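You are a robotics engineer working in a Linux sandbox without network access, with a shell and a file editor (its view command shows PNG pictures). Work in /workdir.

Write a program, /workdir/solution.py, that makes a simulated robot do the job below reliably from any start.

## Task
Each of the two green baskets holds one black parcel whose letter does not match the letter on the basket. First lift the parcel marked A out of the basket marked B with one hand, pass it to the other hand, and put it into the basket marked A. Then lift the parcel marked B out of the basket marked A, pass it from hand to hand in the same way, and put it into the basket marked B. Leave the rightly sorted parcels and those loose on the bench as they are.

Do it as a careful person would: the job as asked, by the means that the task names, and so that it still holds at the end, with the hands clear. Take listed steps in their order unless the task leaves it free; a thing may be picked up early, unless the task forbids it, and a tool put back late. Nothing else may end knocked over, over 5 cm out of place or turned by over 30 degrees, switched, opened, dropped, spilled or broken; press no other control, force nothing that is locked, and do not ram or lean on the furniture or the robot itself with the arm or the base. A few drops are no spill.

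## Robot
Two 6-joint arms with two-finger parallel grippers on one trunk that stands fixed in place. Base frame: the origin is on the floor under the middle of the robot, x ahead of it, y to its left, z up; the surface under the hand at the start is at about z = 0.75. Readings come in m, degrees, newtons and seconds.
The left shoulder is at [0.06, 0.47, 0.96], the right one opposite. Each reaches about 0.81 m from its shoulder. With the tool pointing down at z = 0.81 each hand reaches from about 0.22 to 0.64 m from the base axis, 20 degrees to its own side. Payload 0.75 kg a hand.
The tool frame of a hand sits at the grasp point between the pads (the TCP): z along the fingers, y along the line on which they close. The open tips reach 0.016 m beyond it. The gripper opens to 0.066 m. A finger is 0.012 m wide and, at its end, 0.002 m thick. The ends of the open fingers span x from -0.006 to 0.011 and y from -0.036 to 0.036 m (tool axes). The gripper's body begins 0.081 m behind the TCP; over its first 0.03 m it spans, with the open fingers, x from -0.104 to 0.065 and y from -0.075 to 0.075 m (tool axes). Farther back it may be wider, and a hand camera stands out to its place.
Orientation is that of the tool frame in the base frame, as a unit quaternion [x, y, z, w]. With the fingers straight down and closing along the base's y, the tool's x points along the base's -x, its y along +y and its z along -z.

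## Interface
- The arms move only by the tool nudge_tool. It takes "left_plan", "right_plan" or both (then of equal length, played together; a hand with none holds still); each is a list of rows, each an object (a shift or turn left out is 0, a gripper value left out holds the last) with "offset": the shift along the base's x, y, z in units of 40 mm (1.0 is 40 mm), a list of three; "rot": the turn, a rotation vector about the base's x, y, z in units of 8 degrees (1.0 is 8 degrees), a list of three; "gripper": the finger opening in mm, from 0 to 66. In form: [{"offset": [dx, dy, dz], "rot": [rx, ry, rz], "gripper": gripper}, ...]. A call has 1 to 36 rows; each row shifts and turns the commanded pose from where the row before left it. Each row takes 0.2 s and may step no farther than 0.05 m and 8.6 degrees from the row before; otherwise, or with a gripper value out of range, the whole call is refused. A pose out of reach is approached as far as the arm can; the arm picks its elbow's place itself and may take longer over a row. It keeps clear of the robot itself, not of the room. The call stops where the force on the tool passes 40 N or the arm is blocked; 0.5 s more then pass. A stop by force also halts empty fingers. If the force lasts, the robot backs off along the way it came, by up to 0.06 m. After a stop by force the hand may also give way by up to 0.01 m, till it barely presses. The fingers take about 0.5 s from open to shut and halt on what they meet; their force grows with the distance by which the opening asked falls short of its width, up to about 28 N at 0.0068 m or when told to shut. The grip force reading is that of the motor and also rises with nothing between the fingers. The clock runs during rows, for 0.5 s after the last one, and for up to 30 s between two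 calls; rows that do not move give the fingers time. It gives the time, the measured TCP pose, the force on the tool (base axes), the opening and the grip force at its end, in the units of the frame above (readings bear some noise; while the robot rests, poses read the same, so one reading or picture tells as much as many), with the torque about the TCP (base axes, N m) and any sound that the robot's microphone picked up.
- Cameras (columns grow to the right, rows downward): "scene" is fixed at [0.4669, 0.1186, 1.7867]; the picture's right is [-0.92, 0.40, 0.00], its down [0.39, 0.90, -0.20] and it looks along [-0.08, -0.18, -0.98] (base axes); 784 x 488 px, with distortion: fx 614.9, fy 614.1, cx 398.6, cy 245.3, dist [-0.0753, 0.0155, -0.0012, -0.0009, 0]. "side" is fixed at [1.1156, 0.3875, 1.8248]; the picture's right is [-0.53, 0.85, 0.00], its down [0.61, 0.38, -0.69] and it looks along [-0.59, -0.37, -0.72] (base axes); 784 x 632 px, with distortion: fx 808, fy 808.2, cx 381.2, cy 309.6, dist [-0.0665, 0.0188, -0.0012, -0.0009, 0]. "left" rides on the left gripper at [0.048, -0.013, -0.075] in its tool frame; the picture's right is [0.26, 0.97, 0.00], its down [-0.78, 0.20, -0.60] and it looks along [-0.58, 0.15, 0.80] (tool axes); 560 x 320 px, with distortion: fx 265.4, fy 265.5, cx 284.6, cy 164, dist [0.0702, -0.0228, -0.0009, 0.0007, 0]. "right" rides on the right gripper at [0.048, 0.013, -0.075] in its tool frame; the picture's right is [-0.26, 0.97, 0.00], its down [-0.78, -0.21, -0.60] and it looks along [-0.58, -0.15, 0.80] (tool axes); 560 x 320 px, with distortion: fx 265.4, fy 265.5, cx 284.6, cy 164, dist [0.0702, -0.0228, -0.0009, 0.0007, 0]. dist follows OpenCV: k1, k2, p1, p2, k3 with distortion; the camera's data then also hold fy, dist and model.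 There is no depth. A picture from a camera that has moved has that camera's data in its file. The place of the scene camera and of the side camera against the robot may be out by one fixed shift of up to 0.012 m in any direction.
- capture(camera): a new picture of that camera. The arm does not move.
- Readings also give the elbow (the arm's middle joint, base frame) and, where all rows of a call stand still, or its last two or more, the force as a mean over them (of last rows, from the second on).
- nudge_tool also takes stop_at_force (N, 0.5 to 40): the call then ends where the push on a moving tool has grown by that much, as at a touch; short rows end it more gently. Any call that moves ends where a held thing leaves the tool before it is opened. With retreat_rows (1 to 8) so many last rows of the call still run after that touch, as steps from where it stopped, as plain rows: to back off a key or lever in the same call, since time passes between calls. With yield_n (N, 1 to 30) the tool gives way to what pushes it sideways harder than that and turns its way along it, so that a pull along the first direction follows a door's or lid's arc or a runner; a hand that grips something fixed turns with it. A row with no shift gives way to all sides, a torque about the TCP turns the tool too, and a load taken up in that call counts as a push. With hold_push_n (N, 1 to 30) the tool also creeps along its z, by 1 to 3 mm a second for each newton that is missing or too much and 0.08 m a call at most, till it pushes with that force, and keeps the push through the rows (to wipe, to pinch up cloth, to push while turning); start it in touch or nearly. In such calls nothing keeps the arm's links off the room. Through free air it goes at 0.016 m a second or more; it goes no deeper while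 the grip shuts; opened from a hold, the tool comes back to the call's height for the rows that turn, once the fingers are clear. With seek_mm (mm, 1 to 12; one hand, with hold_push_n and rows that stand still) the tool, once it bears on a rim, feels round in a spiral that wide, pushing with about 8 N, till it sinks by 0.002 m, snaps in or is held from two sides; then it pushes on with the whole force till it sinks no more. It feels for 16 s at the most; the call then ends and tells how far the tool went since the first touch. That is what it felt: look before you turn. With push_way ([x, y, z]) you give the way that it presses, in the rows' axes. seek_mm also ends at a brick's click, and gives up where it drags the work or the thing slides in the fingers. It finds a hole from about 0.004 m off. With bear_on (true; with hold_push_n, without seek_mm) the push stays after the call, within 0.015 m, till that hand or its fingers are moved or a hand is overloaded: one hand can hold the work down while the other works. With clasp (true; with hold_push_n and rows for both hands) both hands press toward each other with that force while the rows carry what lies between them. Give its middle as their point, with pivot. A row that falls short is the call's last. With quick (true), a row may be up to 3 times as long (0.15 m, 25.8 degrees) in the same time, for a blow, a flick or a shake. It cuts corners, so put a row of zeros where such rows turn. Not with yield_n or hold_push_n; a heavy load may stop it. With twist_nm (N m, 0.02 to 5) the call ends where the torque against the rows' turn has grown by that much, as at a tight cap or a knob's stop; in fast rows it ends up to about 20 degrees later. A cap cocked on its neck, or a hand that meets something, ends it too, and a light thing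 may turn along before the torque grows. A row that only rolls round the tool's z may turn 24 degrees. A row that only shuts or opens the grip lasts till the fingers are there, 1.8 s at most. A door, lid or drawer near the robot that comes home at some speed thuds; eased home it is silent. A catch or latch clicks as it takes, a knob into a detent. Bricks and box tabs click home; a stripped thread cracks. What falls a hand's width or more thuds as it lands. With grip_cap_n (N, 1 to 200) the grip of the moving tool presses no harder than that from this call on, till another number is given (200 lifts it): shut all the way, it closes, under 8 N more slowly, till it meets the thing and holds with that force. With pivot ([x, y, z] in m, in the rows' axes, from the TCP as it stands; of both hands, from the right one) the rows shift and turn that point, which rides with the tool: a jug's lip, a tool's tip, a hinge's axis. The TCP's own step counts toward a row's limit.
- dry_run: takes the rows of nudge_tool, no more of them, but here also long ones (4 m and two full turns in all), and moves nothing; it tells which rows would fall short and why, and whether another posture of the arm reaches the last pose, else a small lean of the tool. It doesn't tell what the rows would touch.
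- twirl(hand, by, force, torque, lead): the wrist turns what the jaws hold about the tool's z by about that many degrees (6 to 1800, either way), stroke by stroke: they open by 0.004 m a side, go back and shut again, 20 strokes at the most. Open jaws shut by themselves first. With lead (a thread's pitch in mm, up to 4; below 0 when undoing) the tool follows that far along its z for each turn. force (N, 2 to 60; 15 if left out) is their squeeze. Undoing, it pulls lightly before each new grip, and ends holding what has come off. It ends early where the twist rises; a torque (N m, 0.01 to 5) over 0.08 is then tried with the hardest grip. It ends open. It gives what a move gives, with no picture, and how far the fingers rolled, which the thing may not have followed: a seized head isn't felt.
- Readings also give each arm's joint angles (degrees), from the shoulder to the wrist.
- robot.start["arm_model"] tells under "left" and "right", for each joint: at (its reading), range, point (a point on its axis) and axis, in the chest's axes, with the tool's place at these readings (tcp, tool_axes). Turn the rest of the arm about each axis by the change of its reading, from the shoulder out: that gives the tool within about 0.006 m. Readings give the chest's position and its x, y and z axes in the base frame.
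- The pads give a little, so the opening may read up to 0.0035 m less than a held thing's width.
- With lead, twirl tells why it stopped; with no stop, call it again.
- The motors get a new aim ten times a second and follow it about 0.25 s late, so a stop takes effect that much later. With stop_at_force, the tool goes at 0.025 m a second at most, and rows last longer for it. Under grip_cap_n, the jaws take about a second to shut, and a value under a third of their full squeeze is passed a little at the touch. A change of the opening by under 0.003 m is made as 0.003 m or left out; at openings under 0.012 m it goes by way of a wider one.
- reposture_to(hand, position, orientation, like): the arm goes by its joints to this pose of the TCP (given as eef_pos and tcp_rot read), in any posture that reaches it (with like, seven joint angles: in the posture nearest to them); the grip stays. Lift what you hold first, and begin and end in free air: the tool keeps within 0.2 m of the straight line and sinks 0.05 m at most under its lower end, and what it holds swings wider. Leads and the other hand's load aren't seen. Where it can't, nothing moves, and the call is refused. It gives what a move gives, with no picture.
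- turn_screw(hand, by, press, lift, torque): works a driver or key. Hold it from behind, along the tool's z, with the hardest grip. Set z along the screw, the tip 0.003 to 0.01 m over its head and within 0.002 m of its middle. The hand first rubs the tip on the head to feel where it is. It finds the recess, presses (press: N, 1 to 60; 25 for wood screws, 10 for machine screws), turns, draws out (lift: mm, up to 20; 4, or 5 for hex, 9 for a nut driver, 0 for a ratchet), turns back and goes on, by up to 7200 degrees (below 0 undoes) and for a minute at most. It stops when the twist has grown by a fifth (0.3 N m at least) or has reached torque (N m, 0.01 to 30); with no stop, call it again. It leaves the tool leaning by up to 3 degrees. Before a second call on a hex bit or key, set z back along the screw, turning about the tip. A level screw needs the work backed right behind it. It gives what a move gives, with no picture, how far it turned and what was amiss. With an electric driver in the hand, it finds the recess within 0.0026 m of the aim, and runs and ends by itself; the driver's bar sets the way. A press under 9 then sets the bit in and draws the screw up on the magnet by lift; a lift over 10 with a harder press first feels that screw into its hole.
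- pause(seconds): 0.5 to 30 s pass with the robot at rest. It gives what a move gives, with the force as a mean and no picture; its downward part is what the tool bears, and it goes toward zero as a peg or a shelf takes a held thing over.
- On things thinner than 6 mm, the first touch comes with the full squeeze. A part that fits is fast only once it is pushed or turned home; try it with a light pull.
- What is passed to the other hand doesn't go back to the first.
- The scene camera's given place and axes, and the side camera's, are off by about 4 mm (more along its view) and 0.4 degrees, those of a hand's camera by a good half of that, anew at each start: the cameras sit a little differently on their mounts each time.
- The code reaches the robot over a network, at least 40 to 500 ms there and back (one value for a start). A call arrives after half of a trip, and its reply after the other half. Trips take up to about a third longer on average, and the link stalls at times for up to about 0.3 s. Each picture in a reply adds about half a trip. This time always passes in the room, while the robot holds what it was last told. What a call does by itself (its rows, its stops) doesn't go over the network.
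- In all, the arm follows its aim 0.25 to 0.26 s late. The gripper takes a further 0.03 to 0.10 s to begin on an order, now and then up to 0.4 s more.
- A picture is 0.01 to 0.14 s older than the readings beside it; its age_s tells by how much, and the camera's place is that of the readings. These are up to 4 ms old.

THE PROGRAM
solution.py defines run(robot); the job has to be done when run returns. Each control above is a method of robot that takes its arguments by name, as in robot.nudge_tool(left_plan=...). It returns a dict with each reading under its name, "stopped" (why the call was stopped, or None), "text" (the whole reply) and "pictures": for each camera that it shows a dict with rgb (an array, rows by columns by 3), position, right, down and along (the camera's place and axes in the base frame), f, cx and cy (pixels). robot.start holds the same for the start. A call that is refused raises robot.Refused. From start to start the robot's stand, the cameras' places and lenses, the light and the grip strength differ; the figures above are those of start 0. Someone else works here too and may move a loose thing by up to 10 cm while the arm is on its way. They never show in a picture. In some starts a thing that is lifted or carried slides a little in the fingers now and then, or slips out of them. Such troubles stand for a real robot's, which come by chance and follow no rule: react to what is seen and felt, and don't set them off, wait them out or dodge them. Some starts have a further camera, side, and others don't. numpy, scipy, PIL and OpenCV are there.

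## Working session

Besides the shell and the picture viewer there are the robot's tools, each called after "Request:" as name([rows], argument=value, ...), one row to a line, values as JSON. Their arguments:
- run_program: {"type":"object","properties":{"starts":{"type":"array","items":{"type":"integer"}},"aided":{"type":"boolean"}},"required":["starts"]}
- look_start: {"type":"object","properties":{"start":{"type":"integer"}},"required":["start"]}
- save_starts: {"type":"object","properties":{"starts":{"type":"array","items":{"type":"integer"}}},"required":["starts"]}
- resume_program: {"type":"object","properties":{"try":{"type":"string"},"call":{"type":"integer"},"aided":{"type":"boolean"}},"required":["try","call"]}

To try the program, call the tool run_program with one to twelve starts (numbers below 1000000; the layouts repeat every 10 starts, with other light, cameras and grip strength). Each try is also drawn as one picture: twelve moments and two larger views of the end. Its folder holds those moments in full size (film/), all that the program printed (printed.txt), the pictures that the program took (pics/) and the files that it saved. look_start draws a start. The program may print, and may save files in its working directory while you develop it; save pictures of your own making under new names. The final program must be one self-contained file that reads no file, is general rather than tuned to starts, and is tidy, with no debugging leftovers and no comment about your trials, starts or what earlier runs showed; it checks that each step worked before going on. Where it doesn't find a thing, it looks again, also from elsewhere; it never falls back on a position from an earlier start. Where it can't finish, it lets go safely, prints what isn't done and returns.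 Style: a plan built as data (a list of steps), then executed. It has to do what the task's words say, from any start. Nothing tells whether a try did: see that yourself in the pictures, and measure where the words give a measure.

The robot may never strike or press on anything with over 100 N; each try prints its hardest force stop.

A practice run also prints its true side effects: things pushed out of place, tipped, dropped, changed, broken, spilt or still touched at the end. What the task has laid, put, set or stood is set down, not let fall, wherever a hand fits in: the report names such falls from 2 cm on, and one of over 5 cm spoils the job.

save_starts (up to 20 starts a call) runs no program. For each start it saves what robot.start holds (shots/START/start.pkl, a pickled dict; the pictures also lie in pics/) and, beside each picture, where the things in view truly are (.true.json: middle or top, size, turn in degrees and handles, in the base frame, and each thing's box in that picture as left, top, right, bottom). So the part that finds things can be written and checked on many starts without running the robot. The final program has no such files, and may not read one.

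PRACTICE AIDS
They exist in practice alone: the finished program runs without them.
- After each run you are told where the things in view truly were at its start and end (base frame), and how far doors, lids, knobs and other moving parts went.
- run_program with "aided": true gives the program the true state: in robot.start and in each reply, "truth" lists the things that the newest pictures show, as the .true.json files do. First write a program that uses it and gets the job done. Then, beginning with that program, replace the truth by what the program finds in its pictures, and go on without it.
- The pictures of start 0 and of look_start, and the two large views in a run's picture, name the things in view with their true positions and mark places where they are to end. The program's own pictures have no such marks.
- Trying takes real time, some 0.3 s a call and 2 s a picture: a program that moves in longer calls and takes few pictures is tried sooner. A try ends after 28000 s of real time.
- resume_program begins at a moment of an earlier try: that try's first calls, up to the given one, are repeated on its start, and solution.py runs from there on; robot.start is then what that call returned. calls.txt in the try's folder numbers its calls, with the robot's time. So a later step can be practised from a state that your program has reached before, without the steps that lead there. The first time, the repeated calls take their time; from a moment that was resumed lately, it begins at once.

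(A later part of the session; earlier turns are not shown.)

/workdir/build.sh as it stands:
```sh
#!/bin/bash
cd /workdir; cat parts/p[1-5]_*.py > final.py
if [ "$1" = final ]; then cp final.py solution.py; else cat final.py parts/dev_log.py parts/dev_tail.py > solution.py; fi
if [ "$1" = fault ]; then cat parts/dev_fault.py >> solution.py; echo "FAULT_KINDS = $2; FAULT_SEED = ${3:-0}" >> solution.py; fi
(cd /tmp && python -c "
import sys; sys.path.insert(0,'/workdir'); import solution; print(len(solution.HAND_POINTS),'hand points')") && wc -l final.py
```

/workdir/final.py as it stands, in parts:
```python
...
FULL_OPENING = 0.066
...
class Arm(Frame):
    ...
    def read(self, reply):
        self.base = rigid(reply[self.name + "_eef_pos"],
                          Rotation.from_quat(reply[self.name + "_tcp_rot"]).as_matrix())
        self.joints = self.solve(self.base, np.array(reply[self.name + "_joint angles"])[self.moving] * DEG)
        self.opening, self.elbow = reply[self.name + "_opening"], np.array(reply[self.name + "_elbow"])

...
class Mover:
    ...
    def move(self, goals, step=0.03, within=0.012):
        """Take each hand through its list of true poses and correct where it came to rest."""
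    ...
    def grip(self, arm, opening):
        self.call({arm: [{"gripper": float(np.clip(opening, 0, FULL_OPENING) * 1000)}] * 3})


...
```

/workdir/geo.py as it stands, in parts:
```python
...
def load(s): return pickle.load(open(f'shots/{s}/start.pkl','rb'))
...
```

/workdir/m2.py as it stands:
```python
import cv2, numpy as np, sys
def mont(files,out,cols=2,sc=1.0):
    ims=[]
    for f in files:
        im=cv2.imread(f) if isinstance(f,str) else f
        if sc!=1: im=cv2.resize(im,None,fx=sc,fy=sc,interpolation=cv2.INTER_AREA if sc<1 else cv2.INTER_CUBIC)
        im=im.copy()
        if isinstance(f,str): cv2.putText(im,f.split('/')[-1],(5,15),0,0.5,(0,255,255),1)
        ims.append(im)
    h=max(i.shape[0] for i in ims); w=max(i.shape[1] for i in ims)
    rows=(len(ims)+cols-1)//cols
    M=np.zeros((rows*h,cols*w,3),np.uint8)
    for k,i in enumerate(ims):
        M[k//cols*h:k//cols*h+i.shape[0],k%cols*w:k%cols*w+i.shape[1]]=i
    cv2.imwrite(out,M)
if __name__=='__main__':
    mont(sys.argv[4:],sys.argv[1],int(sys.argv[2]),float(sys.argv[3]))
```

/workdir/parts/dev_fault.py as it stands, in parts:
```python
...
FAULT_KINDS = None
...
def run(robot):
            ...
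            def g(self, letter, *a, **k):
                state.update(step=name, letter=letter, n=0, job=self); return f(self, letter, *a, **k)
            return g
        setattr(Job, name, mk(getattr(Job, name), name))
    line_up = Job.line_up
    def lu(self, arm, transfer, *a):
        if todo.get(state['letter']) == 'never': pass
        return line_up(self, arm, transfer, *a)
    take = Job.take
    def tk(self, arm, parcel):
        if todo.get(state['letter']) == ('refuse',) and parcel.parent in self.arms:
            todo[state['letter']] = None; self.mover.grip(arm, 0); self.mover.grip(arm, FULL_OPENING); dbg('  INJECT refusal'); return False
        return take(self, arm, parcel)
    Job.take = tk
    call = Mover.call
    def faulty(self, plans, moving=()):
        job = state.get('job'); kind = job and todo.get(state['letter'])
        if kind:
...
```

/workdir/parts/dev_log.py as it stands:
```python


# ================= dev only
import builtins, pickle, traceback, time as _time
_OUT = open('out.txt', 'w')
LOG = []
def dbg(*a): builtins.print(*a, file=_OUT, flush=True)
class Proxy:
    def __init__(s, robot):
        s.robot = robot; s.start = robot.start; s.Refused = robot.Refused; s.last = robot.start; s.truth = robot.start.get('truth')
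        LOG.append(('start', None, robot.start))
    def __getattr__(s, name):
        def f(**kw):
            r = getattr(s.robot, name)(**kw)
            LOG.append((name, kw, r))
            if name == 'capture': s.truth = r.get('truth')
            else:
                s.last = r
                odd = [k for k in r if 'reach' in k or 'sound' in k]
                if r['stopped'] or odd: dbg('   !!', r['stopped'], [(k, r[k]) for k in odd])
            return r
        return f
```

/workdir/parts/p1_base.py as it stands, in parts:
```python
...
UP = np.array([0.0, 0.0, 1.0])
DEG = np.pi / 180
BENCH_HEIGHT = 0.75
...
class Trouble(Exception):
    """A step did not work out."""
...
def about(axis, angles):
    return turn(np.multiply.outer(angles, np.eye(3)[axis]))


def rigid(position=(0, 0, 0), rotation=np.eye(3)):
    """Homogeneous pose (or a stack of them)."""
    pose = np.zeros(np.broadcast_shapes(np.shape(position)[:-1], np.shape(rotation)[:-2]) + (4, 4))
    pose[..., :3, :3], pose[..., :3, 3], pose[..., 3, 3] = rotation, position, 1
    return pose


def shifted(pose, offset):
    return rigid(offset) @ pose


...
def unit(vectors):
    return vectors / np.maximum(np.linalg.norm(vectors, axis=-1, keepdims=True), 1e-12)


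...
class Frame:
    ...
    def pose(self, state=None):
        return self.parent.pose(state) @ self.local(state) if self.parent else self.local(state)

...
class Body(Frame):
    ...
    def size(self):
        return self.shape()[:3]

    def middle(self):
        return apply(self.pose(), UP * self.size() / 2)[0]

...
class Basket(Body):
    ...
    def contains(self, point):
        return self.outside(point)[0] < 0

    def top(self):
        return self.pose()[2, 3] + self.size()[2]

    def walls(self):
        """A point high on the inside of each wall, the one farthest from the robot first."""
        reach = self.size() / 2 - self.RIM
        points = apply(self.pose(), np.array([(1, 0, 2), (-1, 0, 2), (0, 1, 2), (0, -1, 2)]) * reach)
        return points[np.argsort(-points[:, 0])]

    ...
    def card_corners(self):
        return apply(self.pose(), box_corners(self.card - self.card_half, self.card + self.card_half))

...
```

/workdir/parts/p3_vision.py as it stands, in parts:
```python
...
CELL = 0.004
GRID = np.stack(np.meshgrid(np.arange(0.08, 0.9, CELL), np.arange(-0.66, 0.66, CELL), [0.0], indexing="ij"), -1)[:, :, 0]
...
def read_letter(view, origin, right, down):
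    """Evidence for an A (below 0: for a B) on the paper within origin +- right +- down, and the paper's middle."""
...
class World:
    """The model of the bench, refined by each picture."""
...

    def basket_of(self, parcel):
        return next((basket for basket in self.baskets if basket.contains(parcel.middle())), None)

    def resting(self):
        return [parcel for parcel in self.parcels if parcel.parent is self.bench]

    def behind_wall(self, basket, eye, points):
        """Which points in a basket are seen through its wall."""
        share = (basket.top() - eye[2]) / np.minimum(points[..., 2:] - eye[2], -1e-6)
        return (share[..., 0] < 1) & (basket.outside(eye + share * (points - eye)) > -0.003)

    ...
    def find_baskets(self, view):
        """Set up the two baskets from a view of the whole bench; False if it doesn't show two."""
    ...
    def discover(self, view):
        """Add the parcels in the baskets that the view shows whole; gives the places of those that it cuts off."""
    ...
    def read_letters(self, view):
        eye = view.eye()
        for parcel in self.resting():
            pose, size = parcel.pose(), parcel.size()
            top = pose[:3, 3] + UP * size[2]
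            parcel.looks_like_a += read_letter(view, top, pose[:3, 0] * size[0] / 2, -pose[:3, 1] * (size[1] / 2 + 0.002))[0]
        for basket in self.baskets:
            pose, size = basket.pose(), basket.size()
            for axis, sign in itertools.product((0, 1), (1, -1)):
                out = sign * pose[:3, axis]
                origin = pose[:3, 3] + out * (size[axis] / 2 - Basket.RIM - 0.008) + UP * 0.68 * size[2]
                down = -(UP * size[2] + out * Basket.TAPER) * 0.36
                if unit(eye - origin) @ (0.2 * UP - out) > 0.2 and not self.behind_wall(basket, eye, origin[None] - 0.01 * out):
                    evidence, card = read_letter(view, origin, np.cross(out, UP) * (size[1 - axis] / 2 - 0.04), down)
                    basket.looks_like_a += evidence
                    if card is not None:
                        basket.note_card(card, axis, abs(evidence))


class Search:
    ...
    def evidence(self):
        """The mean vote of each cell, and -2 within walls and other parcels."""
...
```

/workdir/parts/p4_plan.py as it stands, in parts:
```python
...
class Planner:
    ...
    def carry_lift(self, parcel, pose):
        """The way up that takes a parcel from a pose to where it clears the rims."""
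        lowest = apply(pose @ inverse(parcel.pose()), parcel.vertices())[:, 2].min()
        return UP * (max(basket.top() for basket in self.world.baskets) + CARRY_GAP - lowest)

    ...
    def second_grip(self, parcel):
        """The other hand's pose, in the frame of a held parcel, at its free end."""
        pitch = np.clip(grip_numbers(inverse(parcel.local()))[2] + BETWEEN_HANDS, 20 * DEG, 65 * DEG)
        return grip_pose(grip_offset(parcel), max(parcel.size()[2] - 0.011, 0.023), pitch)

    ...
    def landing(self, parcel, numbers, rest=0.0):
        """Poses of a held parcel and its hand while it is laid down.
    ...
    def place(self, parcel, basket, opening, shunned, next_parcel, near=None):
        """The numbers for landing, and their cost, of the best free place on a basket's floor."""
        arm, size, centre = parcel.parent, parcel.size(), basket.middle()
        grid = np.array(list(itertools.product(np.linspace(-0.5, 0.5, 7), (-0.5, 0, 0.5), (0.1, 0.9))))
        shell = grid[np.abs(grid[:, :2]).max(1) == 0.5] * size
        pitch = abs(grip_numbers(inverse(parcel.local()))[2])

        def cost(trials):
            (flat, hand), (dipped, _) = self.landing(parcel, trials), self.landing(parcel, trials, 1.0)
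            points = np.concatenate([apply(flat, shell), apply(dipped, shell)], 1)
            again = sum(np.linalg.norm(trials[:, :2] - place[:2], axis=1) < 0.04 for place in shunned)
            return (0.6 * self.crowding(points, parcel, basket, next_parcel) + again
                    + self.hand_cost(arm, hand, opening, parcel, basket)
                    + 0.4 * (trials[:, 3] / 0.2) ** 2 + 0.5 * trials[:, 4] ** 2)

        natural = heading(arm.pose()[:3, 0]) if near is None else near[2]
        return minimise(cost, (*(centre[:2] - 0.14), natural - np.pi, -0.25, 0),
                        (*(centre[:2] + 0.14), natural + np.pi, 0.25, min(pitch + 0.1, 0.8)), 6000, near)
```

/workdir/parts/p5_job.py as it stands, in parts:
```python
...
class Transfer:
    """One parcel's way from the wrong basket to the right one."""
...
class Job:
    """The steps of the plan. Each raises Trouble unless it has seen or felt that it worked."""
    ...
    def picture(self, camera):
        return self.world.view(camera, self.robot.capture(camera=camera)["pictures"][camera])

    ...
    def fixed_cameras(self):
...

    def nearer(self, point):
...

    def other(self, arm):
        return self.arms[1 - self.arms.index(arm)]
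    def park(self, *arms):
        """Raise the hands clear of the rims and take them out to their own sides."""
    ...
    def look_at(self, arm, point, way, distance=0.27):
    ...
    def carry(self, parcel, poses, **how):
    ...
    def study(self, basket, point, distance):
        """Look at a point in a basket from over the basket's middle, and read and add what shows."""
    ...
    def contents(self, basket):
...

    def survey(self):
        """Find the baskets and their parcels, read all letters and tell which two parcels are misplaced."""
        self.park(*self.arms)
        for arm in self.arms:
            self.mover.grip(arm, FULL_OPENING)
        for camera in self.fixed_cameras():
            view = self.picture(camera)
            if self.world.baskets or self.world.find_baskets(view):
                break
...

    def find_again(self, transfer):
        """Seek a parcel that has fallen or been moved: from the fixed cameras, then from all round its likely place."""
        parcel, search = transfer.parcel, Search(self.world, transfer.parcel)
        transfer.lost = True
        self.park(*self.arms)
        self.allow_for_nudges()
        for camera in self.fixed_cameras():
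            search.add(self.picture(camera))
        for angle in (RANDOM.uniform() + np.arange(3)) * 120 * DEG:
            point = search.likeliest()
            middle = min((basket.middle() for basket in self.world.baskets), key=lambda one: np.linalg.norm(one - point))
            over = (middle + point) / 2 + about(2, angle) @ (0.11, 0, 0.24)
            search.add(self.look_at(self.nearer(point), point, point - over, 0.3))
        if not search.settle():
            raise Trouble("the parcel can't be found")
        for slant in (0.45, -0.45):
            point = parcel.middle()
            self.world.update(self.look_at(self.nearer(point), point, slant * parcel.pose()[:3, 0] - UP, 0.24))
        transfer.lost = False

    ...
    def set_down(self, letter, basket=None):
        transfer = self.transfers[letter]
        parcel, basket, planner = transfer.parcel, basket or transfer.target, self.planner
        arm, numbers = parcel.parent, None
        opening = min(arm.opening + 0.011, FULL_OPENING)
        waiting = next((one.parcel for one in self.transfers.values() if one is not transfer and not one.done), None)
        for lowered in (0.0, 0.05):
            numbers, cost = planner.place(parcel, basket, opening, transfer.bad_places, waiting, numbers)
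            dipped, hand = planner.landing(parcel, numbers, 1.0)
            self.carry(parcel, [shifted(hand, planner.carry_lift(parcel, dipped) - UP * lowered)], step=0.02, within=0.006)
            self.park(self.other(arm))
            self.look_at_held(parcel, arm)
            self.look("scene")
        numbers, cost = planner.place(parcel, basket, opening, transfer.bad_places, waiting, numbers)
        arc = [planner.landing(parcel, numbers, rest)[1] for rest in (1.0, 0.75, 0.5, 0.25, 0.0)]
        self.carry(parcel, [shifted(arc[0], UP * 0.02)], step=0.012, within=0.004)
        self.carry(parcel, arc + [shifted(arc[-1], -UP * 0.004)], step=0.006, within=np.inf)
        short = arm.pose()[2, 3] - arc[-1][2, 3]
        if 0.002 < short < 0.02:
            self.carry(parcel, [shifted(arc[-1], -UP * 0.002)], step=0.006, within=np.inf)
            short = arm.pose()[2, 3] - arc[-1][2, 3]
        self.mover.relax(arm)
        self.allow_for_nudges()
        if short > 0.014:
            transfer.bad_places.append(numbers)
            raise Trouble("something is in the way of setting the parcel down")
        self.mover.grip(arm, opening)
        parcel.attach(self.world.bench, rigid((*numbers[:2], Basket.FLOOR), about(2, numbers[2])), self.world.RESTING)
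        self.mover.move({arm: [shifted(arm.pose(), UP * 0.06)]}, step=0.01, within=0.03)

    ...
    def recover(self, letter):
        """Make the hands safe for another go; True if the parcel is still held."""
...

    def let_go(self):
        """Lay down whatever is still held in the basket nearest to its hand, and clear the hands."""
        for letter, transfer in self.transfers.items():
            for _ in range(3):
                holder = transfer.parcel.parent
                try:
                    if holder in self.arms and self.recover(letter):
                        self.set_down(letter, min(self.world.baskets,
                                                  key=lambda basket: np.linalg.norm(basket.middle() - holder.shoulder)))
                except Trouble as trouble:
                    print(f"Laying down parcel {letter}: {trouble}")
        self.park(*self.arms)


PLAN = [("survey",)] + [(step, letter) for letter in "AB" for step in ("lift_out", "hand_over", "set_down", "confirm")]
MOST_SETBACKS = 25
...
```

```bash
cd /workdir && cat > t_place.py <<'EOF'
import re,glob,pickle,sys,numpy as np
for f in sorted(sum([glob.glob(a) for a in sys.argv[1:]],[])):
    lines=open(f+'/out.txt').read().split('\n'); L=pickle.load(open(f+'/log.pkl','rb'))
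    def state(upto):
        last={}
        for n,kw,r in L[:upto]:
            T=r.get('truth'); T=(T['things'] if isinstance(T,dict) else T) or []
            for t in T:
                if 'centre' in t and abs(t['centre'][1])<0.3 and not t['name'].startswith('parcel sc'): last[t['name'][:12]+(str(t['centre'][1]>-0.03) if t['name']=='basket' else '')]=np.array(t['centre'])
        return last
    s0=None
    for l in lines:
        if l.startswith('== set_down'): s0=int(l.split()[3]); pl=None
        if l.startswith('  place'): pl=l
        if l.startswith('== confirm') and s0:
            s1=int(l.split()[3]); a,b=state(s0),state(s1+4)
            mv={k:np.round((b[k]-a[k])[:2]*1000).astype(int).tolist() for k in a if k in b and np.linalg.norm((b[k]-a[k])[:2])>0.0025 and a[k][2]<0.81 and b[k][2]<0.81}
            if float(pl.split()[2])>0.3 or mv: print(f[5:],pl[8:75],mv)
            s0=None
EOF
python t_place.py 'runs/01[1-7]*'
```

```text
011_start2 cost 1.39 at [ 85 -45] ang [87.9 -9.7 13.5] grip [31 24] 38.3 {}
011_start3 cost 1.61 at [ 87 -47] ang [ 88.2 -10.6  14.7] grip [33 25] 36.6 {}
011_start5 cost 3.80 at [ 87 -26] ang [180.3  -2.2  24.9] grip [40 28] 56.0 {'basketTrue': [27, 0], '11 by 5 by 4': [19, -1], '11 by 7 by 5': [28, -5], '8 by 6 by 3 ': [24, 4]}
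011_start6 cost 1.90 at [ 73 -43] ang [ 79.8 -10.9  15. ] grip [34 25] 40.2 {}
012_start10 cost 1.62 at [ 72 -43] ang [ 80.2 -11.2  10.9] grip [36 25] 36.3 {}
012_start11 cost 1.60 at [ 71 -44] ang [79.8 -9.5 13.3] grip [34 25] 37.4 {}
012_start12 cost 1.28 at [ 72 -43] ang [81.6 -9.1 11. ] grip [35 26] 34.4 {}
012_start13 cost 1.40 at [ 74 -44] ang [79.7 -9.5 12.6] grip [33 27] 35.5 {}
012_start4 cost 1.57 at [ 74 -46] ang [ 81.3 -10.   10.8] grip [36 25] 33.8 {}
012_start7 cost 1.32 at [ 74 -44] ang [ 81.6 -10.2  10.5] grip [33 26] 35.1 {}
012_start8 cost 1.65 at [ 85 -44] ang [ 88.  -10.3  16.9] grip [35 25] 37.4 {}
012_start9 cost 1.19 at [ 83 -44] ang [87.3 -9.1 10.9] grip [34 26] 36.1 {}
013_start100 cost 1.59 at [ 73 -42] ang [81.1 -9.8 16.1] grip [36 23] 36.7 {}
013_start101 cost 1.24 at [ 76 -43] ang [81.7 -9.6 12.3] grip [36 26] 36.9 {}
013_start102 cost 1.85 at [ 82 -27] ang [180.3  -1.7  15.4] grip [33 23] 37.0 {'basketTrue': [9, -1], '11 by 5 by 4': [9, -1], '11 by 7 by 5': [10, -2], '8 by 6 by 3 ': [8, 1]}
013_start103 cost 1.34 at [ 87 -44] ang [ 87.8 -10.6  13.5] grip [34 25] 35.7 {}
013_start104 cost 1.24 at [ 83 -31] ang [179.6   1.4   9.9] grip [35 26] 31.6 {'basketTrue': [5, 0], '11 by 5 by 4': [5, 0], '11 by 7 by 5': [4, 0], '8 by 6 by 3 ': [5, 0]}
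014_start105 cost 0.22 at [ 78 -36] ang [-1.6 -1.3  0.4] grip [-30  29] -0.4 {'11 by 5 by 3': [-8, -16]}
014_start105 cost 0.02 at [25 53] ang [-1.634e+02  1.000e-01  2.000e+00] grip [3 {'basketFalse': [-7, 0], '13 by 7 by 5': [-6, 1]}
014_start106 cost 0.41 at [ 74 -44] ang [-91.3   3.9   2.8] grip [-37  35] -13.5 {'11 by 5 by 3': [31, 1]}
014_start106 cost 0.00 at [-39   0] ang [-84.6  -0.    1. ] grip [-34  34] -7.7 {'11 by 5 by 4': [-37, 14]}
014_start108 cost 1.83 at [ 75 -42] ang [ 82.3 -12.2  19.6] grip [33 24] 45.3 {}
014_start109 cost 0.78 at [ 85 -45] ang [87.9 -8.1  9.3] grip [32 24] 23.7 {}
014_start110 cost 1.13 at [ 84 -39] ang [180.7   4.7   8.8] grip [33 24] 26.8 {'basketTrue': [12, -1], '11 by 5 by 4': [12, -1], '11 by 7 by 5': [12, -2], '8 by 6 by 3 ': [11, 1]}
014_start110 cost 0.00 at [-52   3] ang [-184.4    0.     0.4] grip [-40  33] -3 {'11 by 5 by 4': [-115, -45]}
015_start105 cost 1.01 at [ 87 -46] ang [88.  -8.8 11.9] grip [34 26] 31.7 {}
015_start106 cost 0.35 at [ 75 -41] ang [ 1.246e+02 -1.000e-01  5.200e+00] grip  {}
015_start107 cost 0.66 at [ 81 -29] ang [-0.4 -3.3  1. ] grip [-42  34] -20.0 {}
015_start107 cost 0.02 at [-50   4] ang [174.3  -0.    2.1] grip [-33  28] -4.2 {'11 by 5 by 4': [-42, -59]}
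015_start108 cost 1.19 at [ 84 -30] ang [179.9  -2.   10.3] grip [32 25] 34.3 {'basketTrue': [9, -1], '11 by 5 by 4': [9, -1], '11 by 7 by 5': [8, 0], '8 by 6 by 3 ': [9, 0]}
016_start111 cost 1.50 at [ 85 -32] ang [177.9  -1.4   9.2] grip [31 24] 32.4 {'basketTrue': [9, -1], '11 by 5 by 4': [9, -1], '11 by 7 by 5': [8, 0], '8 by 6 by 3 ': [9, 0]}
016_start112 cost 1.29 at [ 83 -37] ang [178.8   3.3  11.8] grip [36 26] 32.4 {'basketTrue': [8, 0], '11 by 5 by 4': [8, 0], '11 by 7 by 5': [8, -1], '8 by 6 by 3 ': [8, 1]}
016_start113 cost 1.13 at [-67  37] ang [-69.1   0.7   2.4] grip [-23  36] -10.1 {'11 by 5 by 3': [-33, 90]}
016_start114 cost 1.18 at [ 83 -39] ang [-3.8 -3.6  8.2] grip [-34  31] -31.7 {'basketTrue': [9, -1], '11 by 5 by 4': [9, -1], '11 by 7 by 5': [9, -1], '8 by 6 by 3 ': [9, 1]}
016_start115 cost 0.97 at [ 74 -45] ang [81.4 -6.9 12.5] grip [32 26] 33.0 {}
016_start117 cost 1.85 at [ 76 -42] ang [ 81.6 -12.8  17.8] grip [38 26] 44.4 {}
017_start112 cost 1.72 at [-54  72] ang [182.8 -11.7  35.7] grip [38 27] 35.3 {}
017_start118 cost 1.44 at [ 84 -29] ang [179.9  -0.8  10.8] grip [34 24] 30.8 {'basketTrue': [6, 0], '11 by 5 by 4': [6, 0], '11 by 7 by 5': [6, 0], '8 by 6 by 3 ': [6, 0]}
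017_start119 cost 1.60 at [ 86 -45] ang [ 87.9 -10.7  13.1] grip [34 23] 35.3 {}
```

```bash
cd /workdir && cat > t_tr.py <<'EOF'
import pickle,sys,numpy as np
f=sys.argv[1]; L=pickle.load(open('runs/'+f+'/log.pkl','rb')); lines=open('runs/'+f+'/out.txt').read().split('\n')
s1=[int(l.split()[3]) for l in lines if l.startswith('== confirm')][0]
for i in range(s1-9,s1+1):
    n,kw,r=L[i]; T=r.get('truth'); T=(T['things'] if isinstance(T,dict) else T) or []
    print(i,n[:4],[(len(v)) for v in kw.values()],r.get('left_eef_pos'),r.get('left_force'),[(t['name'][:12],t['centre'],t['tilt']) for t in T if 'centre' in t and 0<t['centre'][1]<0.2 and t['name'][:7] in('basket','11 by 5')])
EOF
python t_tr.py 016_start112; python t_tr.py 015_start108;  python t_tr.py 017_start119
```

```text
238 nudg [3] [0.4763, 0.0905, 0.8807] [1.4, -4.9, 5.4] [('11 by 5 by 3', [0.52, 0.089, 0.861], 171), ('basket', [0.43, 0.13, 0.799], 0), ('11 by 5 by 4', [0.42, 0.11, 0.775], 0)]
239 nudg [1] [0.4747, 0.09, 0.8739] [-11.6, 11.9, 0.5] [('11 by 5 by 3', [0.519, 0.088, 0.853], 170), ('basket', [0.43, 0.13, 0.799], 0), ('11 by 5 by 4', [0.42, 0.11, 0.775], 0)]
240 capt [4] None None [('11 by 5 by 3', [0.519, 0.088, 0.853], 170), ('basket', [0.43, 0.13, 0.799], 0), ('11 by 5 by 4', [0.42, 0.11, 0.775], 0)]
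241 capt [5] None None [('11 by 5 by 3', [0.519, 0.088, 0.853], 170), ('basket', [0.43, 0.13, 0.799], 0), ('11 by 5 by 4', [0.42, 0.11, 0.775], 0)]
242 nudg [5] [0.4753, 0.0938, 0.8265] [-0.5, 0.4, 4.7] [('11 by 5 by 3', [0.518, 0.094, 0.803], 166), ('basket', [0.438, 0.13, 0.799], 0), ('11 by 5 by 4', [0.428, 0.11, 0.775], 0)]
243 nudg [1] [0.474, 0.097, 0.8206] [-7.4, 5.4, 2.9] [('11 by 5 by 3', [0.516, 0.097, 0.797], 166), ('basket', [0.438, 0.13, 0.799], 0), ('11 by 5 by 4', [0.428, 0.11, 0.775], 0)]
244 nudg [9] [0.4705, 0.0952, 0.7859] [3.8, -3.9, 8.2] [('11 by 5 by 3', [0.514, 0.096, 0.772], 176), ('basket', [0.438, 0.13, 0.799], 0), ('11 by 5 by 4', [0.428, 0.11, 0.775], 0)]
245 nudg [1] [0.4706, 0.0963, 0.7851] [5.2, -5.4, 4.9] [('11 by 5 by 3', [0.514, 0.097, 0.771], 176), ('basket', [0.438, 0.13, 0.799], 0), ('11 by 5 by 4', [0.428, 0.109, 0.775], 0)]
246 nudg [3] [0.4703, 0.0965, 0.7848] [3.9, -3.6, 4.4] [('11 by 5 by 3', [0.514, 0.097, 0.77], 180), ('basket', [0.438, 0.13, 0.799], 0), ('11 by 5 by 4', [0.428, 0.11, 0.775], 0)]
247 nudg [6] [0.4711, 0.0965, 0.8437] [-2.0, 3.0, -9.8] [('11 by 5 by 3', [0.514, 0.097, 0.77], 180), ('basket', [0.438, 0.13, 0.799], 0), ('11 by 5 by 4', [0.428, 0.11, 0.775], 0)]
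120 capt [4] None None [('11 by 5 by 3', [0.518, 0.091, 0.92], 171), ('basket', [0.43, 0.13, 0.799], 0), ('11 by 5 by 4', [0.42, 0.11, 0.775], 0)]
121 capt [5] None None [('11 by 5 by 3', [0.518, 0.091, 0.92], 171), ('basket', [0.43, 0.13, 0.799], 0), ('11 by 5 by 4', [0.42, 0.11, 0.775], 0)]
122 nudg [3] [0.485, 0.1044, 0.8764] [1.9, -3.6, 4.5] [('11 by 5 by 3', [0.518, 0.102, 0.861], 171), ('basket', [0.43, 0.13, 0.799], 0), ('11 by 5 by 4', [0.42, 0.11, 0.775], 0)]
123 capt [4] None None [('11 by 5 by 3', [0.518, 0.103, 0.859], 171), ('basket', [0.43, 0.13, 0.799], 0), ('11 by 5 by 4', [0.42, 0.11, 0.775], 0)]
124 capt [5] None None [('11 by 5 by 3', [0.518, 0.103, 0.859], 171), ('basket', [0.43, 0.13, 0.799], 0), ('11 by 5 by 4', [0.42, 0.11, 0.775], 0)]
125 nudg [5] [0.4852, 0.0998, 0.8176] [1.8, -2.4, 5.5] [('11 by 5 by 3', [0.518, 0.097, 0.804], 173), ('basket', [0.438, 0.129, 0.799], 0), ('11 by 5 by 4', [0.428, 0.109, 0.775], 0)]
126 nudg [9] [0.4852, 0.1024, 0.7823] [-0.4, 2.5, 6.1] [('11 by 5 by 3', [0.518, 0.1, 0.771], 179), ('basket', [0.439, 0.129, 0.799], 0), ('11 by 5 by 4', [0.429, 0.109, 0.775], 0)]
127 nudg [1] [0.4863, 0.1018, 0.7816] [3.1, -5.7, 3.6] [('11 by 5 by 3', [0.519, 0.099, 0.771], 179), ('basket', [0.439, 0.129, 0.799], 0), ('11 by 5 by 4', [0.429, 0.109, 0.775], 0)]
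128 nudg [3] [0.486, 0.1022, 0.7806] [-6.9, 7.2, 4.3] [('11 by 5 by 3', [0.519, 0.099, 0.77], 180), ('basket', [0.439, 0.129, 0.799], 0), ('11 by 5 by 4', [0.429, 0.109, 0.775], 0)]
129 nudg [6] [0.4883, 0.1014, 0.8415] [-0.8, 1.4, -8.3] [('11 by 5 by 3', [0.519, 0.099, 0.77], 180), ('basket', [0.439, 0.129, 0.799], 0), ('11 by 5 by 4', [0.429, 0.109, 0.775], 0)]
98 nudg [3] [0.5543, 0.1073, 0.8868] [4.2, -2.2, 4.9] [('11 by 5 by 3', [0.557, 0.074, 0.868], 19), ('basket', [0.48, 0.13, 0.799], 0), ('11 by 5 by 4', [0.47, 0.11, 0.775], 0)]
99 capt [4] None None [('11 by 5 by 3', [0.557, 0.074, 0.868], 19), ('basket', [0.48, 0.13, 0.799], 0), ('11 by 5 by 4', [0.47, 0.11, 0.775], 0)]
100 capt [5] None None [('11 by 5 by 3', [0.557, 0.074, 0.868], 19), ('basket', [0.48, 0.13, 0.799], 0), ('11 by 5 by 4', [0.47, 0.11, 0.775], 0)]
101 nudg [6] [0.5568, 0.1143, 0.8263] [3.9, -2.5, 4.6] [('11 by 5 by 3', [0.559, 0.081, 0.809], 19), ('basket', [0.48, 0.13, 0.799], 0), ('11 by 5 by 4', [0.47, 0.11, 0.775], 0)]
102 nudg [1] [0.557, 0.1093, 0.8248] [-21.6, 13.8, 0.7] [('11 by 5 by 3', [0.559, 0.076, 0.807], 18), ('basket', [0.48, 0.13, 0.799], 0), ('11 by 5 by 4', [0.47, 0.11, 0.775], 0)]
103 nudg [9] [0.5634, 0.1159, 0.7901] [0.6, -0.7, 7.4] [('11 by 5 by 3', [0.565, 0.081, 0.778], 13), ('basket', [0.48, 0.13, 0.799], 0), ('11 by 5 by 4', [0.47, 0.11, 0.775], 0)]
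104 nudg [1] [0.5638, 0.1174, 0.7865] [-18.2, 10.2, 6.5] [('11 by 5 by 3', [0.565, 0.083, 0.776], 12), ('basket', [0.48, 0.13, 0.799], 0), ('11 by 5 by 4', [0.47, 0.11, 0.775], 0)]
105 nudg [1] [0.5641, 0.1174, 0.7864] [-7.8, 4.7, 7.1] [('11 by 5 by 3', [0.565, 0.083, 0.775], 12), ('basket', [0.48, 0.13, 0.799], 0), ('11 by 5 by 4', [0.47, 0.11, 0.775], 0)]
106 nudg [3] [0.5641, 0.1174, 0.7863] [-9.3, 5.7, -0.3] [('11 by 5 by 3', [0.566, 0.083, 0.77], 0), ('basket', [0.48, 0.13, 0.799], 0), ('11 by 5 by 4', [0.47, 0.11, 0.775], 0)]
107 nudg [7] [0.5635, 0.1177, 0.8371] [-0.7, 1.5, -7.9] [('11 by 5 by 3', [0.566, 0.083, 0.77], 0), ('basket', [0.48, 0.13, 0.799], 0), ('11 by 5 by 4', [0.47, 0.11, 0.775], 0)]
```

```bash
cd /workdir && sed -i 's/shell = grid\[np.abs(grid\[:, :2\]).max(1) == 0.5\] \* size$/shell = grid[np.abs(grid[:, :2]).max(1) == 0.5] * (size + (0.008, 0, 0))/' parts/p4_plan.py && grep -n "shell = " parts/p4_plan.py && ./build.sh final && awk 'length>120{print FILENAME": "FNR": "length": "$0}' parts/p[1-5]*.py; python -m pyflakes final.py 2>&1 | head; python - <<'EOF'
import ast,re,collections
src=open('/workdir/final.py').read(); t=ast.parse(src)
names=[n.name for n in ast.walk(t) if isinstance(n,(ast.FunctionDef,ast.ClassDef))]+[x.id for n in ast.walk(t) if isinstance(n,ast.Assign) for tg in n.targets for x in ast.walk(tg) if isinstance(x,ast.Name)]+[x.attr for n in ast.walk(t) if isinstance(n,ast.Assign) for tg in n.targets for x in ast.walk(tg) if isinstance(x,ast.Attribute)]
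print([n for n in set(names) if len(re.findall(r'\b'+n+r'\b',src))<2])
EOF
```

```text
164:        shell = grid[np.abs(grid[:, :2]).max(1) == 0.5] * (size + (0.008, 0, 0))
363 hand points
1505 final.py
parts/p3_vision.py: 6: 121: GRID = np.stack(np.meshgrid(np.arange(0.08, 0.9, CELL), np.arange(-0.66, 0.66, CELL), [0.0], indexing="ij"), -1)[:, :, 0]
parts/p3_vision.py: 133: 121:                      for waist in (0.42, 0.52) for top in (0.75, 0.95) for spine in (0, 0.17) for notch in (0.15, 0.38)]}
parts/p3_vision.py: 138: 122:         templates[letter] = np.array([normalised_ink(ink, angle) for ink in inks for angle in np.arange(0, 360, 8) * DEG])
parts/p3_vision.py: 424: 125:             parcel.looks_like_a += read_letter(view, top, pose[:3, 0] * size[0] / 2, -pose[:3, 1] * (size[1] / 2 + 0.002))[0]
parts/p3_vision.py: 431: 128:                 if unit(eye - origin) @ (0.2 * UP - out) > 0.2 and not self.behind_wall(basket, eye, origin[None] - 0.01 * out):
parts/p5_job.py: 167: 121:             middle = min((basket.middle() for basket in self.world.baskets), key=lambda one: np.linalg.norm(one - point))
parts/p5_job.py: 257: 123:             self.mover.move({receiver: [parcel.pose() @ planner.second_grip(parcel) @ rigid((0, 0, -back))]}, within=0.005)
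parts/p5_job.py: 272: 123:             self.carry(parcel, [shifted(hand, planner.carry_lift(parcel, dipped) - UP * lowered)], step=0.02, within=0.006)
python3.13: No module named pyflakes
['run']
```

```bash
cd /workdir && for f in runs/01[5-7]*/out.txt; do grep -m2 rectangle $f | awk '{printf "%s ", $2}'; done; echo; grep -h letters runs/01[3-7]*/out.txt | sed -E 's/\[[^]]*\]//g; s/p[0-9]+://g' | cut -c1-100 | head -30; python - <<'EOF'
s=open('parts/p3_vision.py').read()
s=s.replace('''GRID = np.stack(np.meshgrid(np.arange(0.08, 0.9, CELL), np.arange(-0.66, 0.66, CELL), [0.0], indexing="ij"), -1)[:, :, 0]
''','''GRID = np.moveaxis(np.mgrid[0.08:0.9:CELL, -0.66:0.66:CELL, 0:1], 0, -1)[:, :, 0]
''')
s=s.replace('''                     for waist in (0.42, 0.52) for top in (0.75, 0.95) for spine in (0, 0.17) for notch in (0.15, 0.38)]}
    templates = {}
''','''                     for waist in (0.42, 0.52) for top in (0.75, 0.95)
                     for spine in (0, 0.17) for notch in (0.15, 0.38)]}
    templates, angles = {}, np.arange(0, 360, 8) * DEG
''')
s=s.replace("for ink in inks for angle in np.arange(0, 360, 8) * DEG])","for ink in inks for angle in angles])")
s=s.replace('''            top = pose[:3, 3] + UP * size[2]
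            parcel.looks_like_a += read_letter(view, top, pose[:3, 0] * size[0] / 2, -pose[:3, 1] * (size[1] / 2 + 0.002))[0]
''','''            right, down = pose[:3, 0] * size[0] / 2, -pose[:3, 1] * (size[1] / 2 + 0.002)
            parcel.looks_like_a += read_letter(view, pose[:3, 3] + UP * size[2], right, down)[0]
''')
s=s.replace('''                if unit(eye - origin) @ (0.2 * UP - out) > 0.2 and not self.behind_wall(basket, eye, origin[None] - 0.01 * out):
''','''                facing = unit(eye - origin) @ (0.2 * UP - out) > 0.2
                if facing and not self.behind_wall(basket, eye, origin[None] - 0.01 * out):
''')
open('parts/p3_vision.py','w').write(s)

s=open('parts/p5_job.py').read()
s=s.replace('''            middle = min((basket.middle() for basket in self.world.baskets), key=lambda one: np.linalg.norm(one - point))
            over = (middle + point) / 2 + about(2, angle) @ (0.11, 0, 0.24)
''','''            over = (self.world.nearest_basket(point).middle() + point) / 2 + about(2, angle) @ (0.11, 0, 0.24)
''')
s=s.replace('''            self.mover.move({receiver: [parcel.pose() @ planner.second_grip(parcel) @ rigid((0, 0, -back))]}, within=0.005)
''','''            stage = parcel.pose() @ planner.second_grip(parcel) @ rigid((0, 0, -back))
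            self.mover.move({receiver: [stage]}, within=0.005)
''')
s=s.replace('''            numbers, cost = planner.place(parcel, basket, opening, transfer.bad_places, waiting, numbers)
            dipped, hand = planner.landing(parcel, numbers, 1.0)
            self.carry(parcel, [shifted(hand, planner.carry_lift(parcel, dipped) - UP * lowered)], step=0.02, within=0.006)
''','''            numbers = planner.place(parcel, basket, opening, transfer.bad_places, waiting, numbers)[0]
            dipped, hand = planner.landing(parcel, numbers, 1.0)
            over = shifted(hand, planner.carry_lift(parcel, dipped) - UP * lowered)
            self.carry(parcel, [over], step=0.02, within=0.006)
''')
s=s.replace('''        numbers, cost = planner.place(parcel, basket, opening, transfer.bad_places, waiting, numbers)
        arc =''','''        numbers = planner.place(parcel, basket, opening, transfer.bad_places, waiting, numbers)[0]
        arc =''')
old=s[s.index("    def survey(self):"):s.index("    def find_again(")]
s=s.replace(old,'''    def overviews(self):
        """Views of the whole bench: from the fixed cameras first, then from each raised hand."""
        for camera in self.fixed_cameras():
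            yield self.picture(camera)
        for arm in self.arms:
            ahead = np.array([arm.shoulder[0] + 0.4, 0, BENCH_HEIGHT])
            yield self.look_at(arm, ahead, (0.25, -0.25 * arm.side, -1), 0.6)

    def read_basket(self, basket, points):
        """Look at the given points of a basket, then at its parcels and its card till their letters are clear."""
        for point in points:
            self.study(basket, point, 0.3)
        for parcel in self.contents(basket):
            self.study(basket, parcel.middle(), 0.26)
        for point in basket.walls():
            if abs(basket.looks_like_a) < 0.4:
                self.study(basket, point if basket.card is None else basket.card_corners().mean(0), 0.25)
        for parcel in self.contents(basket):
            if abs(parcel.looks_like_a) < 0.25:
                self.study(basket, parcel.middle(), 0.2)

    def survey(self):
        """Find the baskets and their parcels, read all letters and tell which two parcels are misplaced.

        A repeated survey also looks into each basket toward all of its sides.
        """
        world, repeated = self.world, bool(self.world.baskets)
        self.park(*self.arms)
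        for arm in self.arms:
            self.mover.grip(arm, FULL_OPENING)
        view = next((view for view in self.overviews() if repeated or world.find_baskets(view)), None)
        if view is None:
            raise Trouble("the two baskets are not in view")
        cut_off = world.discover(view)
        world.read_letters(view)
        for basket in world.baskets:
            sides = [(wall + basket.middle()) / 2 - 0.04 * UP for wall in basket.walls() if repeated]
            self.read_basket(basket, [point for point in cut_off if basket.contains(point)] + sides)
        marked_b, marked_a = sorted(world.baskets, key=lambda basket: basket.looks_like_a)
        if marked_a.looks_like_a - marked_b.looks_like_a < 0.3:
            raise Trouble("the baskets' letters can't be read")
        for letter, source, target in (("A", marked_b, marked_a), ("B", marked_a, marked_b)):
            parcel = max(self.contents(source), key=lambda one: one.evidence(letter), default=None)
            if not parcel or parcel.evidence(letter) < 0.1:
                raise Trouble(f"no misplaced parcel marked {letter} is in view")
            giver = self.nearer(source.middle())
            self.transfers[letter] = Transfer(parcel, source, target, giver, self.other(giver))

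''')
old=s[s.index("    def let_go(self):"):s.index("PLAN = [")]
s=s.replace(old,'''    def let_go(self):
        """Lay down whatever is still held in the basket nearest to its arm, and clear the hands."""
        for _ in range(3):
            try:
                for letter, transfer in self.transfers.items():
                    holder = transfer.parcel.parent
                    if holder in self.arms and self.recover(letter):
                        self.set_down(letter, self.world.nearest_basket(holder.shoulder))
                self.park(*self.arms)
                return
            except Trouble as trouble:
                print(f"letting go: {trouble}")


''')
open('parts/p5_job.py','w').write(s)
s=open('parts/p3_vision.py').read()
s=s.replace('''    def resting(self):''','''    def nearest_basket(self, point):
        return min(self.baskets, key=lambda basket: np.linalg.norm(basket.middle() - point))

    def resting(self):''')
open('parts/p3_vision.py','w').write(s)

s=open('parts/dev_fault.py').read()
s=s.replace('''    take = Job.take
''','''    if ('blind',) in FAULT_KINDS:
        fb = World.find_baskets; World.find_baskets = lambda w, view: bool(view.frame.parent) and fb(w, view)
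        sv = Job.survey; first = []
        def survey(self):
            sv(self)
            if not first: first.append(1); raise Trouble('injected: survey again')
        Job.survey = survey
    take = Job.take
''')
open('parts/dev_fault.py','w').write(s)
EOF
./build.sh fault "[('blind',)]" 1; python - <<'EOF'
import sys; sys.path.insert(0,'/workdir')
import numpy as np, final
G=np.stack(np.meshgrid(np.arange(0.08, 0.9, .004), np.arange(-0.66, 0.66, .004), [0.0], indexing="ij"), -1)[:, :, 0]
print(final.GRID.shape,G.shape,np.abs(final.GRID[:200,:320]-G[:200,:320]).max())
EOF
```

```text
0.53 0.47 0.52 0.48 0.51 0.44 0.51 0.48 0.44 0.41 0.53 0.39 0.45 0.42 0.51 0.48 0.52 0.48 0.50 0.44 0.53 0.39 0.50 0.40 0.51 0.40 
  letters K0:0.47 K1:-0.68 -0.32 0.93 -0.79 0.83 0.00 bench 753
  letters K0:0.61 K1:-0.48 -0.62 0.93 -0.83 0.61 1.10 bench 752
  letters K0:0.44 K1:-0.82 -0.36 0.90 -0.45 0.50 0.57 bench 752
  letters K0:-0.42 K1:0.52 -0.49 1.02 -0.78 0.78 0.96 bench 752
  letters K0:0.48 K1:-1.31 -0.92 0.00 0.62 -0.59 0.56 0.56 bench 751
  letters K0:0.41 K1:-0.78 -0.34 0.91 -0.36 0.72 0.60 bench 752
  letters K0:0.63 K1:-0.45 -0.31 1.01 0.80 -0.73 1.00 bench 756
  letters K0:-0.43 K1:0.59 -0.84 1.02 -0.77 0.82 0.50 bench 751
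  letters K0:-0.73 K1:0.53 -0.38 1.06 -0.71 0.83 0.54 bench 755
  letters K0:0.45 K1:-0.73 -0.27 0.76 -0.62 0.47 1.17 bench 750
  letters K0:-0.72 K1:0.50 -0.26 0.88 -0.72 0.69 1.13 bench 754
  letters K0:0.40 K1:-0.42 -0.29 0.90 -0.44 0.67 0.55 bench 753
  letters K0:0.65 K1:-0.46 -0.28 0.99 0.84 -0.74 0.93 bench 756
  letters K0:-0.40 K1:0.59 -0.88 1.03 -0.71 0.80 0.55 bench 751
  letters K0:-0.77 K1:0.53 -0.35 1.05 -0.77 0.84 0.51 bench 755
  letters K0:0.54 K1:-0.78 -0.39 0.94 -0.67 0.74 0.70 bench 751
  letters K0:-0.71 K1:0.85 -0.36 1.03 0.73 -0.50 0.92 bench 752
  letters K0:-0.74 K1:0.46 -0.59 0.92 -0.72 0.55 1.17 bench 751
  letters K0:0.46 K1:-0.77 -0.85 0.90 0.87 -0.44 0.52 bench 749
  letters K0:0.45 K1:-0.71 -0.33 -0.38 0.68 0.75 1.16 bench 754
  letters K0:0.58 K1:-0.50 -0.71 1.07 -0.72 0.66 0.49 bench 750
  letters K0:-0.72 K1:0.40 -0.37 1.01 0.70 -0.50 1.40 bench 752
  letters K0:-0.73 K1:0.44 -0.52 1.05 0.86 -0.66 0.93 bench 755
  letters K0:0.46 K1:-0.75 -0.35 0.84 0.68 -0.58 0.98 bench 756
363 hand points
1525 final.py
(205, 330, 3) (205, 330, 3) 1.1102230246251565e-15
```

Request:
run_program(starts=[120,121], aided=true)

```text
start 120: the program ran to its end; ended at 5 s after 5 calls; force stops 0; side effects: none; picture: runs/018_start120/film.png
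truly, at the start (base frame, m): 11 by 5 by 3 cm boxed parcel middle [0.42, -0.13, 0.77], turned -90.0 degrees; basket middle [0.48, 0.13, 0.799], turned -90.0 degrees; 11 by 5 by 4 cm bundled parcel middle [0.47, 0.11, 0.775], turned -90.0 degrees; basket middle [0.48, -0.151, 0.8], turned -90.0 degrees; 11 by 7 by 5 cm bundled parcel middle [0.371, 0.081, 0.778], turned -91.0 degrees; parcel scale tare button middle [0.364, 0.305, 0.769], slid to -0.0 (shut 0.0, open 0.002); 13 by 7 by 5 cm bundled parcel middle [0.55, -0.192, 0.778], turned -92.0 degrees; 8 by 6 by 3 cm boxed parcel middle [0.575, 0.185, 0.767], turned -90.0 degrees; parcel scale middle [0.45, 0.36, 0.759], turned -90.0 degrees; 13 by 6 by 4 cm bundled parcel middle [0.576, -0.391, 0.772], turned -62.0 degrees
truly, at the end (base frame, m): 11 by 5 by 3 cm boxed parcel middle [0.42, -0.13, 0.77], turned -90.0 degrees; basket middle [0.48, 0.13, 0.799], turned -90.0 degrees; 11 by 5 by 4 cm bundled parcel middle [0.47, 0.11, 0.775], turned -90.0 degrees; basket middle [0.48, -0.151, 0.8], turned -90.0 degrees; unsealed soft mailer middle [0.42, 0.618, 0.765], turned -90.0 degrees; parcel scale middle [0.45, 0.36, 0.759], turned -90.0 degrees; parcel scale tare button middle [0.364, 0.305, 0.769], slid to -0.0 (shut 0.0, open 0.002); 13 by 6 by 4 cm bundled parcel middle [0.576, -0.391, 0.772], turned -62.0 degrees; label printer print key middle [0.652, 0.6, 0.833], slid to -0.0 (shut 0.0, open 0.002); 10 by 8 by 4 cm soft parcel middle [0.65, -0.543, 0.768], turned -55.0 degrees; label printer power key middle [0.652, 0.68, 0.833], slid to -0.0 (shut 0.0, open 0.002); 13 by 7 by 5 cm bundled parcel middle [0.55, -0.192, 0.778], turned -92.0 degrees; 11 by 7 by 3 cm soft parcel middle [0.682, -0.364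, 0.763], turned -133.0 degrees; 8 by 6 by 3 cm boxed parcel middle [0.575, 0.185, 0.767], turned -90.0 degrees; 9 by 7 by 4 cm soft parcel middle [0.731, -0.48, 0.783], turned -23.0 degrees
truly, parts that move: parcel scale tare button slides from 0 (shut) to 2 (open) mm: -0 at the start, -0 to -0 on the way, -0 at the end; label printer print key slides from 0 (shut) to 2 (open) mm: -0 at the start, -0 to -0 on the way, -0 at the end; label printer power key slides from 0 (shut) to 2 (open) mm: -0 at the start, -0 to -0 on the way, -0 at the end
CRASH

start 121: the program ran to its end; ended at 6 s after 5 calls; force stops 0; side effects: none; picture: runs/018_start121/film.png
truly, at the start (base frame, m): 11 by 5 by 3 cm boxed parcel middle [0.42, -0.18, 0.77], turned -90.0 degrees; basket middle [0.48, 0.08, 0.799], turned -90.0 degrees; 11 by 5 by 4 cm bundled parcel middle [0.47, 0.06, 0.775], turned -90.0 degrees; basket middle [0.48, -0.201, 0.8], turned -90.0 degrees; 11 by 7 by 5 cm bundled parcel middle [0.371, 0.031, 0.778], turned -91.0 degrees; parcel scale tare button middle [0.364, 0.255, 0.769], slid to -0.0 (shut 0.0, open 0.002); 8 by 6 by 3 cm boxed parcel middle [0.575, 0.135, 0.767], turned -90.0 degrees; 13 by 7 by 5 cm bundled parcel middle [0.55, -0.242, 0.778], turned -92.0 degrees; parcel scale middle [0.45, 0.31, 0.759], turned -90.0 degrees
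truly, at the end (base frame, m): 11 by 5 by 3 cm boxed parcel middle [0.42, -0.18, 0.77], turned -90.0 degrees; basket middle [0.48, 0.08, 0.799], turned -90.0 degrees; 11 by 5 by 4 cm bundled parcel middle [0.47, 0.06, 0.775], turned -90.0 degrees; basket middle [0.48, -0.201, 0.8], turned -90.0 degrees; unsealed soft mailer middle [0.42, 0.568, 0.765], turned -90.0 degrees; parcel scale middle [0.45, 0.31, 0.759], turned -90.0 degrees; 13 by 6 by 4 cm bundled parcel middle [0.576, -0.441, 0.772], turned -62.0 degrees; parcel scale tare button middle [0.364, 0.255, 0.769], slid to -0.0 (shut 0.0, open 0.002); label printer print key middle [0.652, 0.55, 0.833], slid to -0.0 (shut 0.0, open 0.002); 13 by 7 by 5 cm bundled parcel middle [0.55, -0.242, 0.778], turned -92.0 degrees; 10 by 8 by 4 cm soft parcel middle [0.65, -0.593, 0.768], turned -55.0 degrees; 11 by 7 by 3 cm soft parcel middle [0.682, -0.414, 0.763], turned -133.0 degrees; 9 by 7 by 4 cm soft parcel middle [0.731, -0.53, 0.783], turned -23.0 degrees; label printer middle [0.717, 0.59, 0.791], turned -90.0 degrees
truly, parts that move: parcel scale tare button slides from 0 (shut) to 2 (open) mm: -0 at the start, -0 to -0 on the way, -0 at the end; label printer print key slides from 0 (shut) to 2 (open) mm: -0 at the start, -0 to -0 on the way, -0 at the end
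CRASH
```

```bash
cd /workdir && tail -8 runs/018_start120/out.txt | cut -c1-200; grep -n "baskets\[0\].top()\|max(basket.top()" parts/*.py
```

```text
    costs = np.concatenate([cost(batch) for batch in np.array_split(trials, len(trials) // 600 + 1)])
                            ~~~~^^^^^^^
  File "solution.py", line 1062, in cost
    + tightness(arm.margin(pose)) + tightness(pose[:, 2, 3] - self.world.baskets[0].top() - 0.05))
                                                              ~~~~~~~~~~~~~~~~~~^^^
IndexError: list index out of range

end t=5 cpu 0
parts/p3_vision.py:475:        solid &= heights < world.baskets[0].top() - 0.012
parts/p4_plan.py:55:        low = points[..., 2] < self.world.baskets[0].top() + 0.025
parts/p4_plan.py:78:        return UP * (max(basket.top() for basket in self.world.baskets) + CARRY_GAP - lowest)
parts/p4_plan.py:92:                    + tightness(arm.margin(pose)) + tightness(pose[:, 2, 3] - self.world.baskets[0].top() - 0.05))
```

```bash
cd /workdir && python - <<'EOF'
s=open('parts/p3_vision.py').read()
s=s.replace('''    def basket_of(self, parcel):''','''    def rim(self):
        return self.bench.pose()[2, 3] + Basket.SIZE[2]

    def basket_of(self, parcel):''')
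s=s.replace("world.baskets[0].top() - 0.012","world.rim() - 0.012")
open('parts/p3_vision.py','w').write(s)
s=open('parts/p4_plan.py').read()
s=s.replace("self.world.baskets[0].top()","self.world.rim()").replace("max(basket.top() for basket in self.world.baskets)","self.world.rim()")
open('parts/p4_plan.py','w').write(s)
EOF
./build.sh fault "[('blind',)]" 1; grep letters runs/013_start104/out.txt; python m2.py view/a.png 3 1 $(ls runs/013_start104/o0[012]* | head -9)
```

```text
363 hand points
1528 final.py
  letters K0:0.48 K1:-1.31 p112:-0.92[113  68  38] p68:0.00[65 26 36] p112:0.62[107  58  46] p104:-0.59[105  48  40] p104:0.56[107  43  39] p72:0.56[74 58 32] bench 751
```

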